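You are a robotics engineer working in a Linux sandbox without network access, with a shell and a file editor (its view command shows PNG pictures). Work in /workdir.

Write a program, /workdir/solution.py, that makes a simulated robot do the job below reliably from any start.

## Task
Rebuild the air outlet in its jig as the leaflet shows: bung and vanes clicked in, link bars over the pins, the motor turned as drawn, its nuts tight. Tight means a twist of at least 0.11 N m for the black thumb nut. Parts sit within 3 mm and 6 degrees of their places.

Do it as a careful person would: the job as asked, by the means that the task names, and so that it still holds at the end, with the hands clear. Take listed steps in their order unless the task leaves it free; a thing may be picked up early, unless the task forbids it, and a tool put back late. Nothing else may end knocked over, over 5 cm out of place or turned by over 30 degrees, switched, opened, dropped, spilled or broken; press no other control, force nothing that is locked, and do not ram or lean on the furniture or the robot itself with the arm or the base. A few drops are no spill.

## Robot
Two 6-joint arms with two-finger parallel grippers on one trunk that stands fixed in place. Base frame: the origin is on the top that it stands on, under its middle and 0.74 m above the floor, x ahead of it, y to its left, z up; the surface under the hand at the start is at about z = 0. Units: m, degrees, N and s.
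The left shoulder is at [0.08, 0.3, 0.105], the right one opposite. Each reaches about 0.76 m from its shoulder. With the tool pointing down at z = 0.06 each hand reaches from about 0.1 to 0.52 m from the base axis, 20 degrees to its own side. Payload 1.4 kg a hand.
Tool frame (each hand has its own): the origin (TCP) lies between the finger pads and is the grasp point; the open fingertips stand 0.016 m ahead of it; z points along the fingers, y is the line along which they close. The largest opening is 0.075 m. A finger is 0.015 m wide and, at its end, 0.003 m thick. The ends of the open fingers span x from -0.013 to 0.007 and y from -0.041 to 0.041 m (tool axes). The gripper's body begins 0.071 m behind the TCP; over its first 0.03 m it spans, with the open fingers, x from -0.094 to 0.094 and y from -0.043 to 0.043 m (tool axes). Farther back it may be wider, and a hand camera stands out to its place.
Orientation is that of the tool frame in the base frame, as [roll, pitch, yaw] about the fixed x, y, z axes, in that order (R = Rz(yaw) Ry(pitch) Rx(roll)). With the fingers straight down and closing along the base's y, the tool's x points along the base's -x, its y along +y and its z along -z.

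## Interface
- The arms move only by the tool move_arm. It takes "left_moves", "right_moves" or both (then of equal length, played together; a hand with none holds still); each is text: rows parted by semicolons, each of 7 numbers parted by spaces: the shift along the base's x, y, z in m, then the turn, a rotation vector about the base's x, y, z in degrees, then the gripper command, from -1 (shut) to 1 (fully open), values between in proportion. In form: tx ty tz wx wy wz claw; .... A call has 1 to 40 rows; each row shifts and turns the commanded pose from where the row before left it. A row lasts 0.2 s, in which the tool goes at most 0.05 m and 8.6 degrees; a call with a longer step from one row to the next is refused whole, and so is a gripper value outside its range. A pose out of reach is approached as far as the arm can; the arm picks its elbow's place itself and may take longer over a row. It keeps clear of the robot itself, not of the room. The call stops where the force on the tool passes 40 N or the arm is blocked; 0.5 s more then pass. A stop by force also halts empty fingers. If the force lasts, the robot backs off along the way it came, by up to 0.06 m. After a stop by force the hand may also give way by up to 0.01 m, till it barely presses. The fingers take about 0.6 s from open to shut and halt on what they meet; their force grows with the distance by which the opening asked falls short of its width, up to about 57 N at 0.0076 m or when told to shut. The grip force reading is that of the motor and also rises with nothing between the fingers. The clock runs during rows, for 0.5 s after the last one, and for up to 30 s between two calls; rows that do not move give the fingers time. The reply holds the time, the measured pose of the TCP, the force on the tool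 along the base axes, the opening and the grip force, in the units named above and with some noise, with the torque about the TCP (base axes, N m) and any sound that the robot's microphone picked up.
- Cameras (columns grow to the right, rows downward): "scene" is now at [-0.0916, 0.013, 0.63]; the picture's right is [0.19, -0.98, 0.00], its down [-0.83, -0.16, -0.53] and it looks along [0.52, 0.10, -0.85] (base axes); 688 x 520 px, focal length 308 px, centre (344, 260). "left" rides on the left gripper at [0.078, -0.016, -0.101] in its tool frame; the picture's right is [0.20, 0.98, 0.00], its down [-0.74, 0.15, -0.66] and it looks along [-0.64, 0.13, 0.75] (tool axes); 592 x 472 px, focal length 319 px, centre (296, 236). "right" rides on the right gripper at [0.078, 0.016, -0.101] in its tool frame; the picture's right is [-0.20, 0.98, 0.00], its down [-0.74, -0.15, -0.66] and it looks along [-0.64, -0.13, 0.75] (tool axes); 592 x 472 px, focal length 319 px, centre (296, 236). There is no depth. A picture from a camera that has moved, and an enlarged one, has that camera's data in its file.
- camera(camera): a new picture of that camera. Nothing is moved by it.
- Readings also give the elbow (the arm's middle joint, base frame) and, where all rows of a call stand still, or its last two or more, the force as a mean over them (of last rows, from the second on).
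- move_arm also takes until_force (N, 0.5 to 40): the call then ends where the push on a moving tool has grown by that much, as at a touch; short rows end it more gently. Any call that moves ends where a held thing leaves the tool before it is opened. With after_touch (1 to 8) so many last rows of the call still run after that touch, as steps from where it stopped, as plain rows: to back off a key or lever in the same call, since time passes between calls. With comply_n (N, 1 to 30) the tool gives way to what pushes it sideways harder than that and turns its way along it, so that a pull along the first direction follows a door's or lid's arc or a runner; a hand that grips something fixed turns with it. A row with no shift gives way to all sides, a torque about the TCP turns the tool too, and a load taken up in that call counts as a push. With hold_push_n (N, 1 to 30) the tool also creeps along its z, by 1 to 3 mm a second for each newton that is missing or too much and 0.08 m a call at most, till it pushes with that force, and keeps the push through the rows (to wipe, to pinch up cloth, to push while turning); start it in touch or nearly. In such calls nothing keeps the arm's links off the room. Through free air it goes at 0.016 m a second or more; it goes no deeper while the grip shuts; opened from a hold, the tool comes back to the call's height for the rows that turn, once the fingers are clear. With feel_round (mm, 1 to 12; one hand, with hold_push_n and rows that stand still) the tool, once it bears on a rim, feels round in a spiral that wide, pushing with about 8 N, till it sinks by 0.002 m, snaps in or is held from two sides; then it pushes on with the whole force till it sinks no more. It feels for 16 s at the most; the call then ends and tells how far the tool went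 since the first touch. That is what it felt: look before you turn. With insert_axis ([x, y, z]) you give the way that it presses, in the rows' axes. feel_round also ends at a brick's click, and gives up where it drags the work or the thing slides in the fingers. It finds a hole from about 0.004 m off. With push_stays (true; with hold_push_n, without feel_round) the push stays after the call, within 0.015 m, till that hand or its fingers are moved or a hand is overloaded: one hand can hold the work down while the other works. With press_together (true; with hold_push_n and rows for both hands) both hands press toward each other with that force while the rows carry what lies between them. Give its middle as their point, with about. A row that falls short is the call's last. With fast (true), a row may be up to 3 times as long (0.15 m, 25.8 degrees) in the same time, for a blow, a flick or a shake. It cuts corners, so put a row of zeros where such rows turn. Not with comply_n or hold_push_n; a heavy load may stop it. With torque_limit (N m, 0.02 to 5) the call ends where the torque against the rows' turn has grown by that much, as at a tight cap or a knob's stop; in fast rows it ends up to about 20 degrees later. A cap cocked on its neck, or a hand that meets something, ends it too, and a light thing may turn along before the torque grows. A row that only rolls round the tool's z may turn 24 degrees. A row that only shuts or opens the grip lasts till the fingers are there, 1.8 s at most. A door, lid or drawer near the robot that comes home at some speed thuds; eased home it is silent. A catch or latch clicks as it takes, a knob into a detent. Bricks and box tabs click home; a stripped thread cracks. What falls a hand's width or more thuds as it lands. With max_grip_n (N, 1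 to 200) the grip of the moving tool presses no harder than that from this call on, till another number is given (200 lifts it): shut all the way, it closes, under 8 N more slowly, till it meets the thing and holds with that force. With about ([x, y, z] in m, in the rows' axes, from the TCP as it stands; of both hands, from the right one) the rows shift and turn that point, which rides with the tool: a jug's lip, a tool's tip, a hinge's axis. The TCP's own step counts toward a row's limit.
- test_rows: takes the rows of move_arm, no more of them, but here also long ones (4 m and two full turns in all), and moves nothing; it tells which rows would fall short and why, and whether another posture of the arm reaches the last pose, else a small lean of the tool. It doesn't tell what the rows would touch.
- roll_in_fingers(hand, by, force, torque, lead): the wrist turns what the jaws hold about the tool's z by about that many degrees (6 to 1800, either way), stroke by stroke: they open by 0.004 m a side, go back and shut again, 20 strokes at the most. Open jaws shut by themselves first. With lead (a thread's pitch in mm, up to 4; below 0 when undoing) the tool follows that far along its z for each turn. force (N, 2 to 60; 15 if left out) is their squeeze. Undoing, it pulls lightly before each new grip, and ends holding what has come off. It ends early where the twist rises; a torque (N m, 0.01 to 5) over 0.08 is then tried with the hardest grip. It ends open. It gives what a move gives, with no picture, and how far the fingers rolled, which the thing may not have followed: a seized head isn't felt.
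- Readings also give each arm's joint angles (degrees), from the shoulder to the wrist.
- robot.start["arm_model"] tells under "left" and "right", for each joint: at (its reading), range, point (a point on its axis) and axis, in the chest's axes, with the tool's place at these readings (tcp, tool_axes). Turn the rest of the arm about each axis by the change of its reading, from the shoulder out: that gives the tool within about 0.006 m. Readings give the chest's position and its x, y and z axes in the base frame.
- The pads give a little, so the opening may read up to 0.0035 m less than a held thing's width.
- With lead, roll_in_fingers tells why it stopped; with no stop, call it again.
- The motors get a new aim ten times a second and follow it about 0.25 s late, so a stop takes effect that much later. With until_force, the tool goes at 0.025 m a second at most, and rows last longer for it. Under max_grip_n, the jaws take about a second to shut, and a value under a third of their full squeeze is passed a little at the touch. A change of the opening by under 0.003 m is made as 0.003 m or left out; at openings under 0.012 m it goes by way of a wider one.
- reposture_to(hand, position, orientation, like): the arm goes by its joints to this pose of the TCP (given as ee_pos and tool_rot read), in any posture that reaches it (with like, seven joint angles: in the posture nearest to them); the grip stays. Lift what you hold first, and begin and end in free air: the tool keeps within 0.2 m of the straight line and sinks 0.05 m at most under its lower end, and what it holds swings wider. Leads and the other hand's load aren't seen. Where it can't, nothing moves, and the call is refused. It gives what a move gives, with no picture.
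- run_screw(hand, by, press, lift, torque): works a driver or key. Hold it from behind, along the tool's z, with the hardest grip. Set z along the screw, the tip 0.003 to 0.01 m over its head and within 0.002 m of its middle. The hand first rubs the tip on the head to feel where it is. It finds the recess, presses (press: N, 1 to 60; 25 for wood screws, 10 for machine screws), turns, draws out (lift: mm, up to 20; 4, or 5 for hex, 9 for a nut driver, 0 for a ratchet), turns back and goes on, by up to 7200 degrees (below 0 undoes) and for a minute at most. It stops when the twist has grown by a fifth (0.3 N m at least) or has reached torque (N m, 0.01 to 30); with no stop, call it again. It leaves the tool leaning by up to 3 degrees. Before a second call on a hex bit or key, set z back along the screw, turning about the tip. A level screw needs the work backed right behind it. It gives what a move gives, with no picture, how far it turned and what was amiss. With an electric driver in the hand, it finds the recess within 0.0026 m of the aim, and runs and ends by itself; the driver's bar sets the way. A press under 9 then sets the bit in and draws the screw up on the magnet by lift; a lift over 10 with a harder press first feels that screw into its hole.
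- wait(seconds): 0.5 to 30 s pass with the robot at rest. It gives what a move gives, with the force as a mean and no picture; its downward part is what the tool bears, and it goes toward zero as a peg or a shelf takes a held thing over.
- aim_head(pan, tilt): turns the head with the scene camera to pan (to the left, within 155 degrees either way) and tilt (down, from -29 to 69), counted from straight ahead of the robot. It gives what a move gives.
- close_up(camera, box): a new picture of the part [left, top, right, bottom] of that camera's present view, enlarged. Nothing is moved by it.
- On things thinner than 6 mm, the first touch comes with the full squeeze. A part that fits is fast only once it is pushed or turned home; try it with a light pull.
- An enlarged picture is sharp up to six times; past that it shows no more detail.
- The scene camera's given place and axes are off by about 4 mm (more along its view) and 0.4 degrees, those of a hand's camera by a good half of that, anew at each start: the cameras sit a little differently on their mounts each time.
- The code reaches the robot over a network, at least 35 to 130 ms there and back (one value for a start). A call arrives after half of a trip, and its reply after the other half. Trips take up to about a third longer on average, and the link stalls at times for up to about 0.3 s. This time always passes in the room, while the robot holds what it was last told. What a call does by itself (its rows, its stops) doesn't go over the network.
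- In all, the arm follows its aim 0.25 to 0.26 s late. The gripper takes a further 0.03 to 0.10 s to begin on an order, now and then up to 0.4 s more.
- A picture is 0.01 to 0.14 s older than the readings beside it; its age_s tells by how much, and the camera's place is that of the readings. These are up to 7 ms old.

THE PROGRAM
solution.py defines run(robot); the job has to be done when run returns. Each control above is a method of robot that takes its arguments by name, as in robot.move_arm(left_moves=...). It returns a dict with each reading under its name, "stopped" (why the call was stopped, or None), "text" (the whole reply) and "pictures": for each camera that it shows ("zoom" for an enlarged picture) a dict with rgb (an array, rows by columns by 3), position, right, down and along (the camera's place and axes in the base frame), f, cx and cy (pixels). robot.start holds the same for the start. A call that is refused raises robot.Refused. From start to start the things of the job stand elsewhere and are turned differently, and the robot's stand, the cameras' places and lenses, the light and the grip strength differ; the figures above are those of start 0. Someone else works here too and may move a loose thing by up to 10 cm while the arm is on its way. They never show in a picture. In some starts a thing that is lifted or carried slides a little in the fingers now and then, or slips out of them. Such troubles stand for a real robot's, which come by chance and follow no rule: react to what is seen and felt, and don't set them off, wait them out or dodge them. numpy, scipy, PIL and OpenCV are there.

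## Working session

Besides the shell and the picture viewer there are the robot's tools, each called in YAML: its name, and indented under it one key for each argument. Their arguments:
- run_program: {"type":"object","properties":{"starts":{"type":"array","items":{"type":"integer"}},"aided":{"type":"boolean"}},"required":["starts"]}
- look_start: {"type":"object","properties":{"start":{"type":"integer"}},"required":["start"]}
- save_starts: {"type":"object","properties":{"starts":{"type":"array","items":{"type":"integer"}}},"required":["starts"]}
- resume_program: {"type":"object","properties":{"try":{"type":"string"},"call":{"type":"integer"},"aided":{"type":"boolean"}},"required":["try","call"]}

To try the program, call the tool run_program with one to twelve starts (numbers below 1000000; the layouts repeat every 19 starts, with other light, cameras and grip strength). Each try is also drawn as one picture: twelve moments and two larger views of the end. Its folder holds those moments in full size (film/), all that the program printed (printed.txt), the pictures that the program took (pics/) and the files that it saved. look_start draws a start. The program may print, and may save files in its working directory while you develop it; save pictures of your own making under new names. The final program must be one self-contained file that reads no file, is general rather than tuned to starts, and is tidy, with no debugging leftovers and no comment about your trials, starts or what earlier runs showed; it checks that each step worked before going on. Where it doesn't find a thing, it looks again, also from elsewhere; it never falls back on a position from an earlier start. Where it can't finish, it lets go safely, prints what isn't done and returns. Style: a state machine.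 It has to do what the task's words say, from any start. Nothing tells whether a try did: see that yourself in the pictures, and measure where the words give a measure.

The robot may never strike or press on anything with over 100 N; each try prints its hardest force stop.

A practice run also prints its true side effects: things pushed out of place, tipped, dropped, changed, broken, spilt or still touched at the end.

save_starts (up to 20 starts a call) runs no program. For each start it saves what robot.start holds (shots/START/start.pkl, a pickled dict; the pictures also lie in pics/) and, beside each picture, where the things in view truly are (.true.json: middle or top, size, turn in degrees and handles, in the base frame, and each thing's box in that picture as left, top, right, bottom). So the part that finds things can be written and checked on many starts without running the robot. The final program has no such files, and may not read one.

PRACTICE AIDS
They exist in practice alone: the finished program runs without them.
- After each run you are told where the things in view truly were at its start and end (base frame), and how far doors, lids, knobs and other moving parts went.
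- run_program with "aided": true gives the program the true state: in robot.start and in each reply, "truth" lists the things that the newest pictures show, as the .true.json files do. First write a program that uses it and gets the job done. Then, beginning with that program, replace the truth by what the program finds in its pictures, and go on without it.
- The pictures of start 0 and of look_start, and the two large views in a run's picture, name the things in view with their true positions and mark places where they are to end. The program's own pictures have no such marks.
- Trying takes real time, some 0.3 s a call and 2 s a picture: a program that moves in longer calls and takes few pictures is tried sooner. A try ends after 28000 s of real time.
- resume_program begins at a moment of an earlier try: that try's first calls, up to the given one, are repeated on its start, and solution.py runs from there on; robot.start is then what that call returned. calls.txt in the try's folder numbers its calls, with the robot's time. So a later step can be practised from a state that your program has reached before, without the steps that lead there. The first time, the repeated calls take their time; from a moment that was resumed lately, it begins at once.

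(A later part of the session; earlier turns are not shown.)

View /workdir/tmp/m.png

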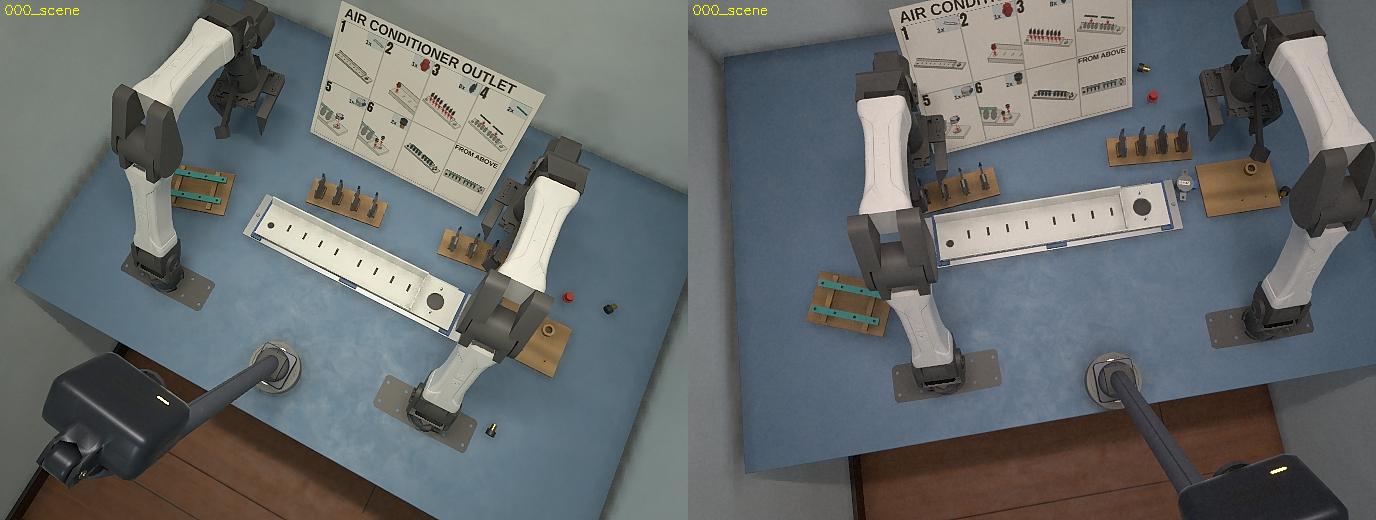

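```bash
cd /workdir && wc -l src/*.py exp/dbg.py && cat exp/dbg.py
```

```text
   112 src/a_head.py
   187 src/b_shape.py
   147 src/c_models.py
   343 src/d_fit.py
   360 src/e_arm.py
   116 src/f_kinds.py
   144 src/g_world.py
   213 src/h_plan.py
   103 src/i_scout.py
   494 src/j_job.py
   132 exp/dbg.py
  2351 total
# ---- development hooks (never part of the final program)
import pickle,time,sys
np.set_printoptions(precision=1,suppress=True,linewidth=200)
LOGF=open('log.txt','w'); T0=time.time(); DUMP=[]; NOTE=[0]; JOB=[None]; SAVE=[True]
def L(*a):
    j=JOB[0]; print('%4d'%CALLS[0],*a,file=LOGF,flush=True)
def six(T): return as_six(T)*np.r_[[1000]*3,[1/DEG]*3]
def note(tag,pic,*items):
    im=np.ascontiguousarray((255*(pic.rgb[:,:,::-1]/255.)**.6).astype(np.uint8))
    for sh,T in items:
        o=Outline(sh,T,pic,step=4,most=3000)
        for p,b in zip(np.round(o.pixels).astype(int),o.border): im[p[1],p[0]]=(0,0,255) if b else (0,255,255)
    NOTE[0]+=1; cv2.putText(im,'%d c%d %s'%(NOTE[0],CALLS[0],tag),(4,14),0,.5,(0,255,255),1); cv2.imwrite('n%03d.jpg'%NOTE[0],im,[1,88]); return 'n%03d'%NOTE[0]
CALLS=[0]; LIMIT=[2700]; SKIP=[True]; SNAP=[None]
class Cut(Exception): pass
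class Counted:
    def __init__(s,r): s.r=r; s.start=r.start; s.Refused=r.Refused
    def __getattr__(s,n):
        def f(**k):
            if time.time()-T0>LIMIT[0] or CALLS[0]>1800: raise Cut()
            r=getattr(s.r,n)(**k); CALLS[0]+=1
            if r.get('heard') or r.get('stopped'): L('   !!',r.get('heard'),r.get('stopped'))
            return r
        return f
_look=Eye.look
def look(s,*a,**k):
    p=_look(s,*a,**k); p.call=CALLS[0]; p.eye=s; return p
Eye.look=look
_locate=locate
def locate(model,picture,guess,doubt,obstacles=None,tries=1000):
    f=_locate(model,picture,guess,doubt,obstacles,tries); who=sys._getframe(1).f_code.co_name
    LAST.append((model,picture,guess,f)); return f
LAST=[]; STATE=[None]
_fit=Scout.fit
def fit(s,picture,thing,guesses,doubts,expected):
    LAST.clear(); r=_fit(s,picture,thing,guesses,doubts,expected); m,p,g,f=max(LAST,key=lambda x:x[3].merit); T=p.pose@f.pose
    L('   fit',thing.kind.name,'OK' if r is not None else 'NO','sup %.2f n%d col %.2f sh %.2f'%(f.support,f.count,f.colour,f.share),'at',apply(T,thing.kind.middle)*1000,'yaw %.0f up %.2f'%(yaw_of(T)/DEG,T[2,2]),'moved',six(inv(g)@f.pose),note(thing.kind.name,p,(m.shape,f.pose)))
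    DUMP.append(dict(what='fit',call=p.call,eye=p.eye.name,cast=p.eye.cast,pose=p.pose,kind=thing.kind.name,T=T,sup=f.support,n=f.count,col=f.colour,share=f.share,strayed=thing.strayed,state=STATE[0],holders=[v.holder for v in s.world.things if v.board is thing],obst=[(t.kind.name,t.pose) for t in s.world.known() if t is not thing and t.board is not thing],gap=p.eye.arm and p.eye.arm.gap,mount=p.eye.arm and p.eye.mount,ok=r is not None,doubts=doubts,guesses=guesses)); return r
Scout.fit=fit
_ff=Eye.find_frame
def ff(s,picture,model,frame,obstacles=None):
    t=s.arm.tool(); ok=_ff(s,picture,model,frame,obstacles); f=s.last; u=s.arm.tool()
    L('   frame',ok,'%.2f n%d'%(f.support,f.count),'tcp moved',(u[:3,3]-t[:3,3])*1000,rotvec(u@inv(t))/DEG,note('frame',picture,(model.shape,f.pose)) if not ok or f.support<.85 else ''); return ok
Eye.find_frame=ff
_nt=World.note_table
def nt(s,p):
    _nt(s,p); DUMP.append(dict(what='survey',call=p.call,eye=p.eye.name,cast=p.eye.cast,pose=p.pose,covered=np.packbits(p.covered))); L('  survey',p.eye.name,p.pose[:3,3]*1000,'walls',np.array(s.walls())*1000,'lost',[t.kind.name for t in s.lost()])
World.note_table=nt
_lal=Job.look_at_load
def lal(s,*d):
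    h=s.hold; H=h.pose; LAST.clear(); r=_lal(s,*d); fs=[x for x in LAST if x[0] is h.thing.kind.model]; p=fs[0][1]
    L('   held',' '.join('%.2f/%.2f'%(x[3].support,x[3].colour) for x in fs),'shift',(h.placed()[:3,3]-(h.arm.tool()@H)[:3,3])*1000,rotvec(inv(H)@h.pose)/DEG,note('held',p,(fs[0][0].shape,inv(s.eye.mount)@h.pose)))
    DUMP.append(dict(what='held',call=p.call,eye=p.eye.name,cast=p.eye.cast,pose=p.pose,kind=h.thing.kind.name,H0=H,H=h.pose,mount=s.eye.mount,gap=h.arm.gap,pads=h.grasp.pads,grasp=h.grasp.pose)); return r
Job.look_at_load=lal
def where(j):
    a=j.arm; r=a.reply; o='F%s gap %.1f'%(np.array(r[a.side+'_ft_force']),a.gap*1000)
    if j.hold and j.move: d=j.hold.placed()@inv(j.move.put); o='off %s %s '%((j.hold.placed()[:3,3]-j.move.put[:3,3])*1000,rotvec(d)/DEG)+o
    return o
for _n in ('steer','press'):
    def _w(f,n):
        def g(s,goal,*a,**k):
            f(s,goal,*a,**k); t=s.tool(); L('     ',n,('%.0f'%np.linalg.norm(a[0])) if n=='press' else (t[:3,3]-goal[:3,3])*1000,where(JOB[0]))
        return g
    setattr(Arm,_n,_w(getattr(Arm,_n),_n))
_follow=Arm.follow
def follow(s,path,rest=2,free=True,**k):
    q0=s.q.copy(); b=s.true_angles(); lag=s.lag.copy(); a0=s.motors.solve(s.aim)[0]
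    _follow(s,path,rest,free,**k); DUMP.append(dict(what='follow',call=CALLS[0],side=s.side,q0=q0,begin=b,path=np.array(path),lag=lag,a0=a0,aim=s.motors.solve(s.aim)[0],q=s.q.copy(),true=s.true_angles(),free=free,state=STATE[0],F=s.reply[s.side+'_ft_force']))
Arm.follow=follow
_swing=Job.swing
def swing(s,a,b,**k):
    try: _swing(s,a,b,**k)
    finally:
        t=s.arm.tool(); L('      swing %.0f>%.0f'%(a,b),'at %.0f'%(wrap(yaw_of(t)-yaw_of(s.nut_tools(0)))/DEG),'M',s.arm.torque*100,'off',(t-s.nut_tools(0))[:3,3]*1000,where(s))
Job.swing=swing
import io,zlib,base64,copy
class Pk(pickle.Pickler):
    def persistent_id(s,o):
        if isinstance(o,Counted): return ('robot',)
        if isinstance(o,Kind): return ('kind',o.name)
        if isinstance(o,Picture): return ('pic',o.f,o.centre,o.size,o.pose,o.covered)
        if isinstance(o,dict) and 'arm_model' in o: return ('start',o['arm_model'])
        if isinstance(o,dict) and 'pictures' in o: return ('reply',{k:v for k,v in o.items() if k!='pictures'})
        if isinstance(o,type) and globals().get(o.__name__) is o: return ('class',o.__name__)
def snapshot(j):
    b=io.BytesIO(); Pk(b,2).dump(j); open('snap%04d.z'%CALLS[0],'wb').write(zlib.compress(b.getvalue()))
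def restore(data,robot):
    class Un(pickle.Unpickler):
        def persistent_load(s,p):
            if p[0]=='robot': return robot
            if p[0]=='kind': return next(k for k in KINDS if k.name==p[1])
            if p[0]=='class': return globals()[p[1]]
            if p[0]=='start': return dict(arm_model=p[1])
            if p[0]=='reply': return p[1]
            o=Picture.__new__(Picture); o.f,o.centre,o.size,o.pose,o.covered=p[1:]; return o
    return Un(io.BytesIO(zlib.decompress(base64.b64decode(data)))).load()
_finish=Job.finish
def finish(s):
    if SKIP[0] and not s.step.done and s.world.frame is not None:
        print('SKIPPED',s.step.name); L('SKIPPED',s.step.name); s.let_go(); s.step.done=True; s.step.effort=s.step.setbacks=0; return State.CHOOSE
    return _finish(s)
Job.finish=finish
for _s in State:
    if _s is State.DONE: continue
    def _w(f,n):
        def g(s):
            JOB[0]=s; STATE[0]=n; L(s.step.name,n,'t%.0f real%.0f'%(s.arm.reply['time_s'],time.time()-T0),s.arm.side,where(s))
            if n=='choose':
                try: snapshot(s)
                except Exception as e: L('no snapshot',repr(e))
            try: r=f(s)
            except Exception as e: L('  SETBACK',repr(e)); raise
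            if n=='plan' and r in (State.PICK,State.INSERT,State.SET_DOWN):
                m=s.move; L('  move',m.arm.side,'final' if m.final else 'relay','cost %.1f'%m.cost,'to',m.put[:3,3]*1000,'lean %.0f>%.0f'%tuple(np.arccos(-(T@m.grasp.pose)[2,2])/DEG for T in (s.step.thing.pose,m.put)))
            if n=='survey':
                for t in s.world.things:
                    if not t.board: L('WORLD',t.kind.name,None if t.pose is None else (t.middle*1000,round(yaw_of(t.pose)/DEG)))
                l=s.world.known(LEAFLETS)
                if l: cv2.imwrite('leaf.png',s.scene.look(apply(l[0].pose@LEAN,np.array([(0,210,0),(130,210,0),(0,0,0),(130,0,0)])*MM),6).rgb[:,:,::-1])
            return r
        return g
    setattr(Job,_s.name.lower(),_w(getattr(Job,_s.name.lower()),_s.name.lower()))
def run(robot):
    r=Counted(robot)
    try:
        if SNAP[0]:
            CALLS[0]=SNAP[0][0]; j=restore(SNAP[0][1],r); j.survey=lambda: State.CHOOSE
        else: j=Job(r)
        j.run()
    except Cut: print('CUT OFF in',j.step.name)
    finally: pickle.dump(DUMP,open('dump.pkl','wb'))
    print('calls',CALLS[0],'real %.0f'%(time.time()-T0))
```

```bash
cd /workdir && cat src/a_head.py src/e_arm.py
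```

```text
"""Rebuilds the air conditioner outlet in its jig: bung, vanes, link bars, motor, nuts.

Parts are found in the pictures by fitting the outlines of small 3-D models.  The hand
cameras see the held part and the outlet frame together, and the arms are steered by
the difference between the two, with their joint friction made up for.  Units: m, rad.
"""
from contextlib import suppress
from enum import Enum, auto

import cv2
import numpy as np
from scipy import ndimage
from scipy.linalg import block_diag
from scipy.sparse.csgraph import dijkstra
from scipy.spatial import ConvexHull
from scipy.spatial.transform import Rotation

MM = 1e-3
DEG = np.pi / 180
EX, EY, EZ = np.eye(3)
OPEN = 75 * MM
RANDOM = np.random.default_rng(0)


# ---------------------------------------------------------------------------- poses

def rot(vector):
    """Rotation matrix of a rotation vector."""
    return cv2.Rodrigues(np.array(vector, float))[0]


def rotvec(matrix):
    return Rotation.from_matrix(matrix[:3, :3]).as_rotvec()


def square(matrix):
    """The rotation nearest to a matrix of rounded numbers."""
    return Rotation.from_matrix(np.array(matrix, float)).as_matrix()


def unit(v):
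    v = np.asarray(v, float)
    return v / (np.linalg.norm(v, axis=-1, keepdims=True) + 1e-12)


def wrap(angle):
    return (angle + np.pi) % (2 * np.pi) - np.pi


def pose(position=(0, 0, 0), rotation=None):
    t = np.eye(4)
    t[:3, 3] = position
    if rotation is not None:
        t[:3, :3] = rotation
    return t


def shift(x=0.0, y=0.0, z=0.0):
    return pose((x, y, z))


def turn(axis, angle):
    return pose(rotation=rot(np.asarray(axis) * angle))


def flat_pose(x, y, z, yaw):
    """The pose, or poses, of a thing that is only turned about the vertical."""
    x, y, z, yaw = np.broadcast_arrays(x, y, z, yaw)
    c, s, o = np.cos(yaw), np.sin(yaw), np.zeros(x.shape)
    return np.stack([c, -s, o, x, s, c, o, y, o, o, o + 1, z, o, o, o, o + 1], -1).reshape(x.shape + (4, 4))


def yaw_of(t):
    return np.arctan2(t[1, 0], t[0, 0])


def inv(t):
    return pose(-t[:3, :3].T @ t[:3, 3], t[:3, :3].T)


def apply(t, points):
    return np.asarray(points, float) @ t[:3, :3].T + t[:3, 3]


def offset(six):
    """Pose of a shift and a rotation vector."""
    return pose(six[:3], rot(six[3:]))


def as_six(t):
    return np.r_[t[:3, 3], rotvec(t)]


def close_to(a, b, distance, angle):
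    """Whether two poses differ by less than a distance along each axis and an angle."""
    return np.all(np.abs(a[:3, 3] - b[:3, 3]) < distance) and np.linalg.norm(rotvec(inv(a) @ b)) < angle


def adjoint(t):
    """Turns a small shift and turn, given in the axes t, into the same motion in those t stands in."""
    r = t[:3, :3]
    return np.block([[r, np.cross(t[:3, 3], r.T).T], [0 * r, r]])


def spread(*values, of=None):
    """Covariance of three errors in mm and three in degrees.

    They are along and about a thing's own axes or, given its pose, the axes it stands in.
    """
    axes = np.kron(np.eye(2), np.eye(3) if of is None else of[:3, :3])
    return axes.T @ np.diag(np.square(np.multiply(values, [MM, MM, MM, DEG, DEG, DEG]))) @ axes


# ----------------------------------------------------------------------------- arms

class Setback(Exception):
    """Something did not go as it should."""


class Stopped(Setback):
    """The robot ended a move early."""


class Chain:
    """Kinematics of one arm.  The methods take any number of postures at once."""

    USED = [0, 1, 3, 4, 5, 6]
    JOINTS = np.array([(0, 0, 0), (20, 0, 105), (20, 0, 369), (-40, 0, 614), (-40, 0, 688), (-40, 0, 688)]) * MM
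    WRIST = np.array([-44, 0, -166.3]) * MM

    def __init__(self, start, side, foot=np.eye(4), tip=np.eye(4)):
        model = start["arm_model"][side]
        self.sign = 1 if side == "left" else -1
        self.range = np.radians(model["range"])[self.USED]
        self.foot = shift(*np.round(model["point"][0][:2], 3)) @ foot
        self.points = apply(self.foot, self.JOINTS)
        self.axes = np.array([-self.sign * EZ, EY, EY, EY, -self.sign * EX, EY]) @ self.foot[:3, :3].T
        self.upright = self.foot @ pose(self.JOINTS[5], rot(self.sign * EX * 90 * DEG)) @ pose(-self.WRIST) @ tip
        self.twists = np.zeros((6, 4, 4))
        self.twists[:, :3, :3] = np.cross(np.eye(3), self.axes[:, None])
        self.twists[:, :3, 3] = np.cross(self.points, self.axes)

    def links(self, q):
        """How each link has moved from the upright posture."""
        angle = np.asarray(q)[..., None, None]
        t = np.eye(4) + np.sin(angle) * self.twists + (1 - np.cos(angle)) * (self.twists @ self.twists)
        for k in range(1, 6):
            t[..., k, :, :] = t[..., k - 1, :, :] @ t[..., k, :, :]
        return t

    def tool(self, q):
        return self.links(q)[..., 5, :, :] @ self.upright

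    def joints(self, links):
        return np.einsum("...kij,kj->...ki", links[..., :3, :3], self.points) + links[..., :3, 3]

    def jacobian(self, q):
        links = self.links(q)
        tool = links[..., 5, :, :] @ self.upright
        axes = np.einsum("...kij,kj->...ki", links[..., :3, :3], self.axes)
        swing = np.cross(axes, tool[..., None, :3, 3] - self.joints(links))
        return tool, np.concatenate([swing, axes], -1).swapaxes(-1, -2)

    def balls(self, q, gap, load=np.zeros((0, 4))):
        """Middles and radii of the balls that cover the arm, its gripper and a load (balls in tool axes)."""
        links = self.links(q)
        frames = [links[..., k, :, :] @ self.foot for k in range(5)] + [links[..., 5, :, :] @ self.upright]
        groups = [np.multiply(g, (MM, MM * self.sign, MM, MM)) for g in LINK_BALLS + [GRIPPER_BALLS]]
        groups += [FINGER_BALLS, load]
        middles = [g[:, :3] @ t[..., :3, :3].swapaxes(-1, -2) + t[..., None, :3, 3]
                   for g, t in zip(groups, frames + frames[-1:] * 2)]
        middles[6] += np.multiply.outer(gap, np.sign(FINGER_BALLS[:, 1:2]) / 2) * frames[5][..., None, :3, 1]
        return np.concatenate(middles, -2), np.concatenate(groups)[:, 3]

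    def solve(self, goals):
        """Joint angles for tool poses, elbow up, and how far they keep from their limits."""
        moved = inv(self.foot) @ goals @ inv(self.upright) @ self.foot
        x, y, z = np.moveaxis(moved[..., :3, :3] @ self.JOINTS[5] + moved[..., :3, 3], -1, 0)
        bearing = np.arctan2(y, x)
        c, s = np.cos(bearing)[..., None], np.sin(bearing)[..., None]
        first, second, third = np.moveaxis(moved[..., :3, :3], -2, 0) * -self.sign
        first, second = c * first + s * second, c * second - s * first
        pitch = np.arctan2(first[..., 1], third[..., 1])
        sway = np.arccos(np.clip(-self.sign * second[..., 1], -1, 1))
        roll = np.arctan2(second[..., 0], -second[..., 2])
        shoulder, elbow, knuckle, wrist = self.JOINTS[1:5] @ (1, 0, 1j)
        upper, fore = elbow - shoulder, knuckle - elbow
        reach = np.hypot(x, y) + 1j * z - (wrist - knuckle) * np.exp(-1j * pitch) - shoulder
        cosine = (abs(reach) ** 2 - abs(upper) ** 2 - abs(fore) ** 2) / abs(2 * upper * fore)
        bend = np.angle(fore / upper) + np.arccos(np.clip(cosine, -1, 1))
        lean = np.angle((upper + fore * np.exp(-1j * bend)) / reach)
        q = np.stack([-self.sign * bearing, lean, bend, wrap(pitch - lean - bend), sway, roll], -1)
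        room = np.minimum(q - self.range[:, 0], self.range[:, 1] - q).min(-1)
        return q, np.minimum(room, 2 * (0.96 - cosine))


class Calibration:
    """How an arm differs from its readings, learnt from its camera's views of the frame.

    The unknowns, six each: the place of its foot, that of its tip, the joints' offsets,
    their sag, which grows with the tool's lever, and a rest that fades as the arm moves on.
    """

    PLAY = np.array([0.19, 0.07, 0.07, 0.07, 0.16, 0.08]) * DEG
    REST = 0.12 * DEG

    def __init__(self, start, side):
        self.start, self.side = start, side
        self.chain = Chain(start, side)
        self.foot = self.chain.foot
        self.x = np.zeros(30)
        self.doubt = block_diag(spread(11, 11, 7, 0.7, 0.7, 0.9), spread(0.5, 0.5, 0.5, 0.2, 0.2, 0.2),
                                *(np.eye(6) * v ** 2 for v in (2 * DEG, 1.5 * DEG, self.REST)))
        self.slack = np.zeros(6)

    def error(self, q, slack):
        offsets, sag, rest = self.x[12:].reshape(3, 6)
        return offsets + sag * self.chain.jacobian(q)[1][..., 2, :] + rest - self.PLAY * slack

    def moved(self, by):
        self.slack = np.clip(self.slack + by / self.PLAY, -1, 1)
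        kept = np.exp(-np.abs(by).max() / (30 * DEG))
        self.x[24:] *= kept
        self.doubt[24:] *= kept
        self.doubt[:, 24:] *= kept
        self.doubt[24:, 24:] += np.eye(6) * (1 - kept ** 2) * self.REST ** 2

    def expect(self, q, mount, thing):
        """A thing's pose in the camera's axes, and how it changes with the unknowns."""
        def motion(origin):
            return adjoint(inv(thing) @ origin)

        tool, jacobian = self.chain.jacobian(q + self.error(q, self.slack))
        joints = motion(pose(tool[:3, 3])) @ jacobian
        return inv(tool @ mount) @ thing, -np.hstack([motion(self.foot), motion(tool), joints,
                                                      joints * jacobian[2], joints])

    def observe(self, q, mount, frame, fit):
        noise = fit.covariance + spread(0.05, 0.05, 0.05, 0.02, 0.02, 0.02)
        before = self.x
        for _ in range(3):
            seen, slope = self.expect(q, mount, frame)
            gain = self.doubt @ slope.T @ np.linalg.inv(slope @ self.doubt @ slope.T + noise)
            self.x = before + gain @ (as_six(inv(seen) @ fit.pose) + slope @ (self.x - before))
            self.chain = Chain(self.start, self.side, offset(self.x[:6]), offset(self.x[6:12]))
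        self.doubt = self.doubt - gain @ slope @ self.doubt
        self.doubt = (self.doubt + self.doubt.T) / 2


class Arm:
    """One arm: what it reads, what it was last told, and how its joints trail that.

    A joint comes to rest a dead band short of its aim, so each aim is set that much
    ahead of the angle wanted.  The band and a bias are learnt from every free move.
    Tool poses given to or by an arm are true ones, as far as the calibration knows.
    """

    BAND = np.array([0.5, 1.1, 1.0, 1.5, 1.15, 0.95]) * DEG
    STIFFNESS = np.array([80, 80, 80, 10, 10, 10])

    def __init__(self, robot, side):
        self.robot, self.side = robot, side
        self.motors, self.calibration = Chain(robot.start, side), Calibration(robot.start, side)
        self.q, self.claw = np.radians(robot.start[side + "_joint angles"])[Chain.USED], 1.0
        self.lag = np.c_[np.zeros(6), self.BAND]
        self.lag_doubt = np.eye(2) * (self.BAND[:, None, None] * 0.4) ** 2
        self.clicked, self.trail, self.mishaps = False, [], []
        self.take(robot.start)
        self.aim = self.motors.tool(self.q)

    def take(self, reply):
        """Takes the readings; the finer ones of the tool's place sharpen the angles."""
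        q = np.radians(reply[self.side + "_joint angles"])[Chain.USED]
        tool, jacobian = self.motors.jacobian(q)
        swing, miss = jacobian[:3], reply[self.side + "_ee_pos"] - tool[:3, 3]
        self.set_angles(q + swing.T @ np.linalg.solve(swing @ swing.T + 0.02 * np.eye(3), miss))
        self.gap = reply[self.side + "_finger_gap"]
        self.torque = np.array(reply[self.side + "_wrist_torque"])
        self.clicked |= any(word in str(reply.get("heard")) for word in ("snap", "click"))
        self.reply = reply

    def set_angles(self, q):
        self.calibration.moved(q - self.q)
        self.q = q

    @property
    def chain(self):
        return self.calibration.chain

    def true_angles(self):
        return self.q + self.calibration.error(self.q, self.calibration.slack)

    def tool(self):
        return self.chain.tool(self.true_angles())

    def balls(self):
        return self.chain.balls(self.true_angles(), self.gap)

    def postures(self, tools):
        path, room = self.chain.solve(np.array(tools))
        if room.min() < 0:
            raise Setback("the %s arm does not reach there" % self.side)
        return path

    def steer(self, goal, step=6 * MM, **options):
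        """Moves the tool along a straight line."""
        first = self.tool()
        move, twist = goal[:3, 3] - first[:3, 3], rotvec(goal @ inv(first))
        n = int(max(np.linalg.norm(move) / step, np.linalg.norm(twist) * 0.2 / step)) + 1
        self.follow(self.postures([pose(first[:3, 3] + s * move, rot(s * twist) @ first[:3, :3])
                                   for s in np.arange(1, n + 1) / n]), **options)

    def approach(self, goal, run_up, distance, angle, tries=3):
        """Steers to a pose.  Joints stick in small moves, so a miss is mended with a new run-up."""
        for k in range(tries):
            if close_to(self.tool(), goal, distance, angle):
                break
            if np.linalg.norm(goal[:3, 3] - self.tool()[:3, 3]) < 0.6 * np.linalg.norm(run_up) or k:
                self.steer(pose(-run_up) @ goal)
            self.steer(goal)

    def travel(self, way):
        """Goes from posture to posture, slowing down at each."""
        path = []
        for a, b in zip(way, way[1:]):
            tips = self.chain.tool(np.linspace(a, b, 6))[:, :3, 3]
            length = np.linalg.norm(np.diff(tips, axis=0), axis=1).sum()
            s = np.linspace(0, 1, int(max(length / 0.022, np.abs(b - a).max() / (5 * DEG))) + 3)[1:, None]
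            path += list(a + (b - a) * (s - 0.11 * np.sin(2 * np.pi * s)))
        self.follow(np.array(path), rest=3)

    def send(self, aims, **options):
        """Moves the aim through some poses."""
        rows = []
        for aim in aims:
            move, twist = aim[:3, 3] - self.aim[:3, 3], rotvec(aim @ inv(self.aim)) / DEG
            n = int(max(np.linalg.norm(move) / 0.048, np.linalg.norm(twist) / 8.3)) + 1
            row = np.r_[move / n, twist / n, self.claw].round(5)
            rows += [" ".join("%.5f" % v for v in row)] * n
            self.aim = pose(self.aim[:3, 3] + n * row[:3], rot(n * row[3:6] * DEG) @ self.aim[:3, :3])
        for k in range(0, len(rows), 40):
            self.take(self.robot.move_arm(**{self.side + "_moves": ";".join(rows[k:k + 40])}, **options))
            trouble = self.reply["stopped"] or ("out of reach" in self.reply["text"] and "a pose is out of reach")
            if trouble:
                self.reset_aim()
                raise Stopped(trouble)

    def reset_aim(self):
        """Sets an aim that is no longer known to where the tool is."""
        self.aim = self.motors.tool(self.q)
        with suppress(self.robot.Refused):
            self.take(self.robot.reposture_to(
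                hand=self.side, position=self.aim[:3, 3].tolist(), like=self.reply[self.side + "_joint angles"],
                orientation=Rotation.from_matrix(self.aim[:3, :3]).as_euler("xyz", degrees=True).tolist()))
        self.lag[:, 0] = 0
        self.lag_doubt[:, 0, 0] += (1.5 * self.BAND) ** 2

    def give(self, q, force, point):
        """How far the aims have to lead the joints for a force (N) at a point."""
        tool, jacobian = self.chain.jacobian(q)
        return jacobian.T @ np.r_[force, np.cross(point - tool[:3, 3], force)] / self.STIFFNESS

    def follow(self, path, rest=2, free=True, give=0, **options):
        """Goes through true postures, with all joints starting and arriving together."""
        begin = self.true_angles()
        steps = np.diff(np.vstack([begin, path]), axis=0)
        ways = np.clip(steps * min(len(steps), 4) / (0.12 * DEG), -1, 1) ** 3
        slack = self.calibration.slack + (ways - self.calibration.slack) * np.abs(ways)
        angles = path - self.calibration.error(self.q + path - begin, slack)
        leads = self.lag[:, 0] + self.lag[:, 1] * ways + give
        aims = np.vstack([self.q + leads[0], angles + leads] + [angles[-1] + leads[-1]] * rest)
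        aims = np.clip(aims, *(self.chain.range + (0.01, -0.01)).T)
        before = self.q
        self.send(self.motors.tool(aims), **options)
        if free and np.abs(angles[-1] - self.q).max() > 4 * DEG:
            self.reset_aim()
        elif free:
            last_leg = np.abs(np.sum(steps * (np.cumprod((steps * steps[-1] > 0)[::-1], 0)[::-1]), 0))
            self.learn(aims[-1], ways[-1], np.minimum(last_leg, np.abs(self.q - before) + last_leg / 2),
                       np.abs(steps).sum(0))

    def press(self, goal, force, point=None):
        """Leans on something: aims as far past a tool pose as gives a force (N) at a point."""
        wanted = self.postures(goal)
        give = self.give(wanted, force, goal[:3, 3] if point is None else point)
        ways = np.linalg.lstsq(self.chain.jacobian(wanted)[1], np.r_[unit(force), 0, 0, 0], rcond=0.01)[0] * 2 * MM
        lead = self.lag[:, 0] + self.lag[:, 1] * np.clip(ways / (0.12 * DEG), -1, 1) ** 3
        aim = self.motors.tool(self.q + wanted - self.true_angles() + give + lead)
        self.send([self.aim @ offset(as_six(inv(self.aim) @ aim) * s) for s in (1 / 3, 2 / 3, 1, 1)])

    def learn(self, aim, ways, last_leg, travel):
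        for j in range(6):
            doubt, h = self.lag_doubt[j], np.array([1.0, ways[j]])
            doubt += np.diag([0.02, 0.015]) * self.BAND[j] ** 2 * min(travel[j] / (5 * DEG) + 0.15, 1.5)
            if abs(ways[j]) == 1 and last_leg[j] > 0.15 * DEG:
                noise = (0.1 * self.BAND[j]) ** 2 * (1 + (0.5 * DEG / last_leg[j]) ** 2)
                miss = aim[j] - self.q[j] - h @ self.lag[j]
                gain = doubt @ h / max(h @ doubt @ h + noise, (miss / 3) ** 2)
                self.lag[j] += gain * miss
                doubt -= np.outer(gain, h @ doubt)
        self.lag[:, 1] = np.clip(self.lag[:, 1], 0.3 * self.BAND, 2.2 * self.BAND)

    def grip(self, gap, **options):
        self.claw = float(np.clip(2 * gap / OPEN - 1, -1, 1))
        self.send([self.aim] * 2, **options)


class Eye:
    """A camera.  On a hand, its true place follows from the calibration and from its fingers."""

    def __init__(self, robot, name, arm=None):
        self.robot, self.name, self.arm = robot, name, arm
        self.whole = Picture(robot.start["pictures"][name])
        self.cast = self.whole.cast()
        if arm:
            self.mount = self.told_mount = inv(arm.motors.tool(arm.q)) @ self.whole.pose
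            self.whole.mask(fingers(0.04).at(inv(self.mount)), 5 * MM)

    def pose(self):
        return self.arm.tool() @ self.mount if self.arm else self.whole.pose

    def look(self, points=None, most=4.0):
        """A new picture, enlarged so far that it just holds the points (base axes)."""
        size = self.whole.size
        if points is not None:
            pixels = np.clip(self.whole.project(apply(inv(self.pose()), points)), 0, size)
            low, high = pixels.min(0), pixels.max(0)
            half = size / 2 * max(np.max((high - low) / size), 1 / most)
            middle = np.clip((low + high) / 2, half, size - half)
        if points is None or half[0] > 0.45 * size[0]:
            picture = Picture(self.robot.camera(camera=self.name)["pictures"][self.name])
        else:
            frame = [int(v) for v in np.r_[middle - half, middle + half]]
            picture = Picture(self.robot.close_up(camera=self.name, box=frame)["pictures"]["zoom"])
        picture.tints -= np.float32(self.cast)
        if self.arm:
            self.arm.set_angles(self.arm.motors.solve(picture.pose @ inv(self.told_mount))[0])
            picture.pose = self.pose()
            picture.hide(fingers(self.arm.gap).at(inv(self.mount)))
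        return picture

    def find_mount(self):
        """Finds where the camera sits from its view of the open fingers."""
        shape, told = fingers(self.arm.gap), inv(self.told_mount)
        picture = self.look(apply(self.arm.tool(), np.array([(0, -52, 22), (0, 52, 22), (0, 0, -20)]) * MM))
        picture.cover = Shape()
        doubt = spread(2.5, 2.5, 2.5, 0.25, 0.25, 0.25)
        fits = [fit_shape(shape, [picture], told @ shift(*start), doubt, reach=(20, 12, 8, 4, 3), prior=told)
                for start in 3 * MM * np.vstack([(0, 0, 0), np.eye(3), -np.eye(3)])]
        fit = max(fits, key=lambda f: f.support)
        if fit.support > 0.6:
            self.mount = inv(fit.pose)
        return fit.support > 0.6

    def find_frame(self, picture, model, frame, obstacles):
        """Fits the frame in a picture just taken and, if it fits, learns from that."""
        calibration = self.arm.calibration
        guess, slope = calibration.expect(self.arm.q, self.mount, frame)
        doubt = slope @ calibration.doubt @ slope.T
        wide = 4 * doubt + spread(2, 2, 2, 1, 1, 1)
        fit = fit_shape(model.shape, [picture], guess, wide, obstacles, (10, 6, 4, 3))
        if fit.support < 0.8 or np.trace(doubt[:3, :3]) > (5 * MM) ** 2:
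            other = locate(model, picture, guess, doubt + spread(2, 2, 2, 0.7, 0.7, 0.7), obstacles, 2500)
            other = fit_shape(model.shape, [picture], other.pose, wide, obstacles, (4, 3))
            fit = max(fit, other, key=lambda f: f.support)
        self.last = fit
        if fit.support < 0.65 or fit.count < 40:
            return False
        calibration.observe(self.arm.q, self.mount, frame, fit)
        picture.pose = self.pose()
        return True
```

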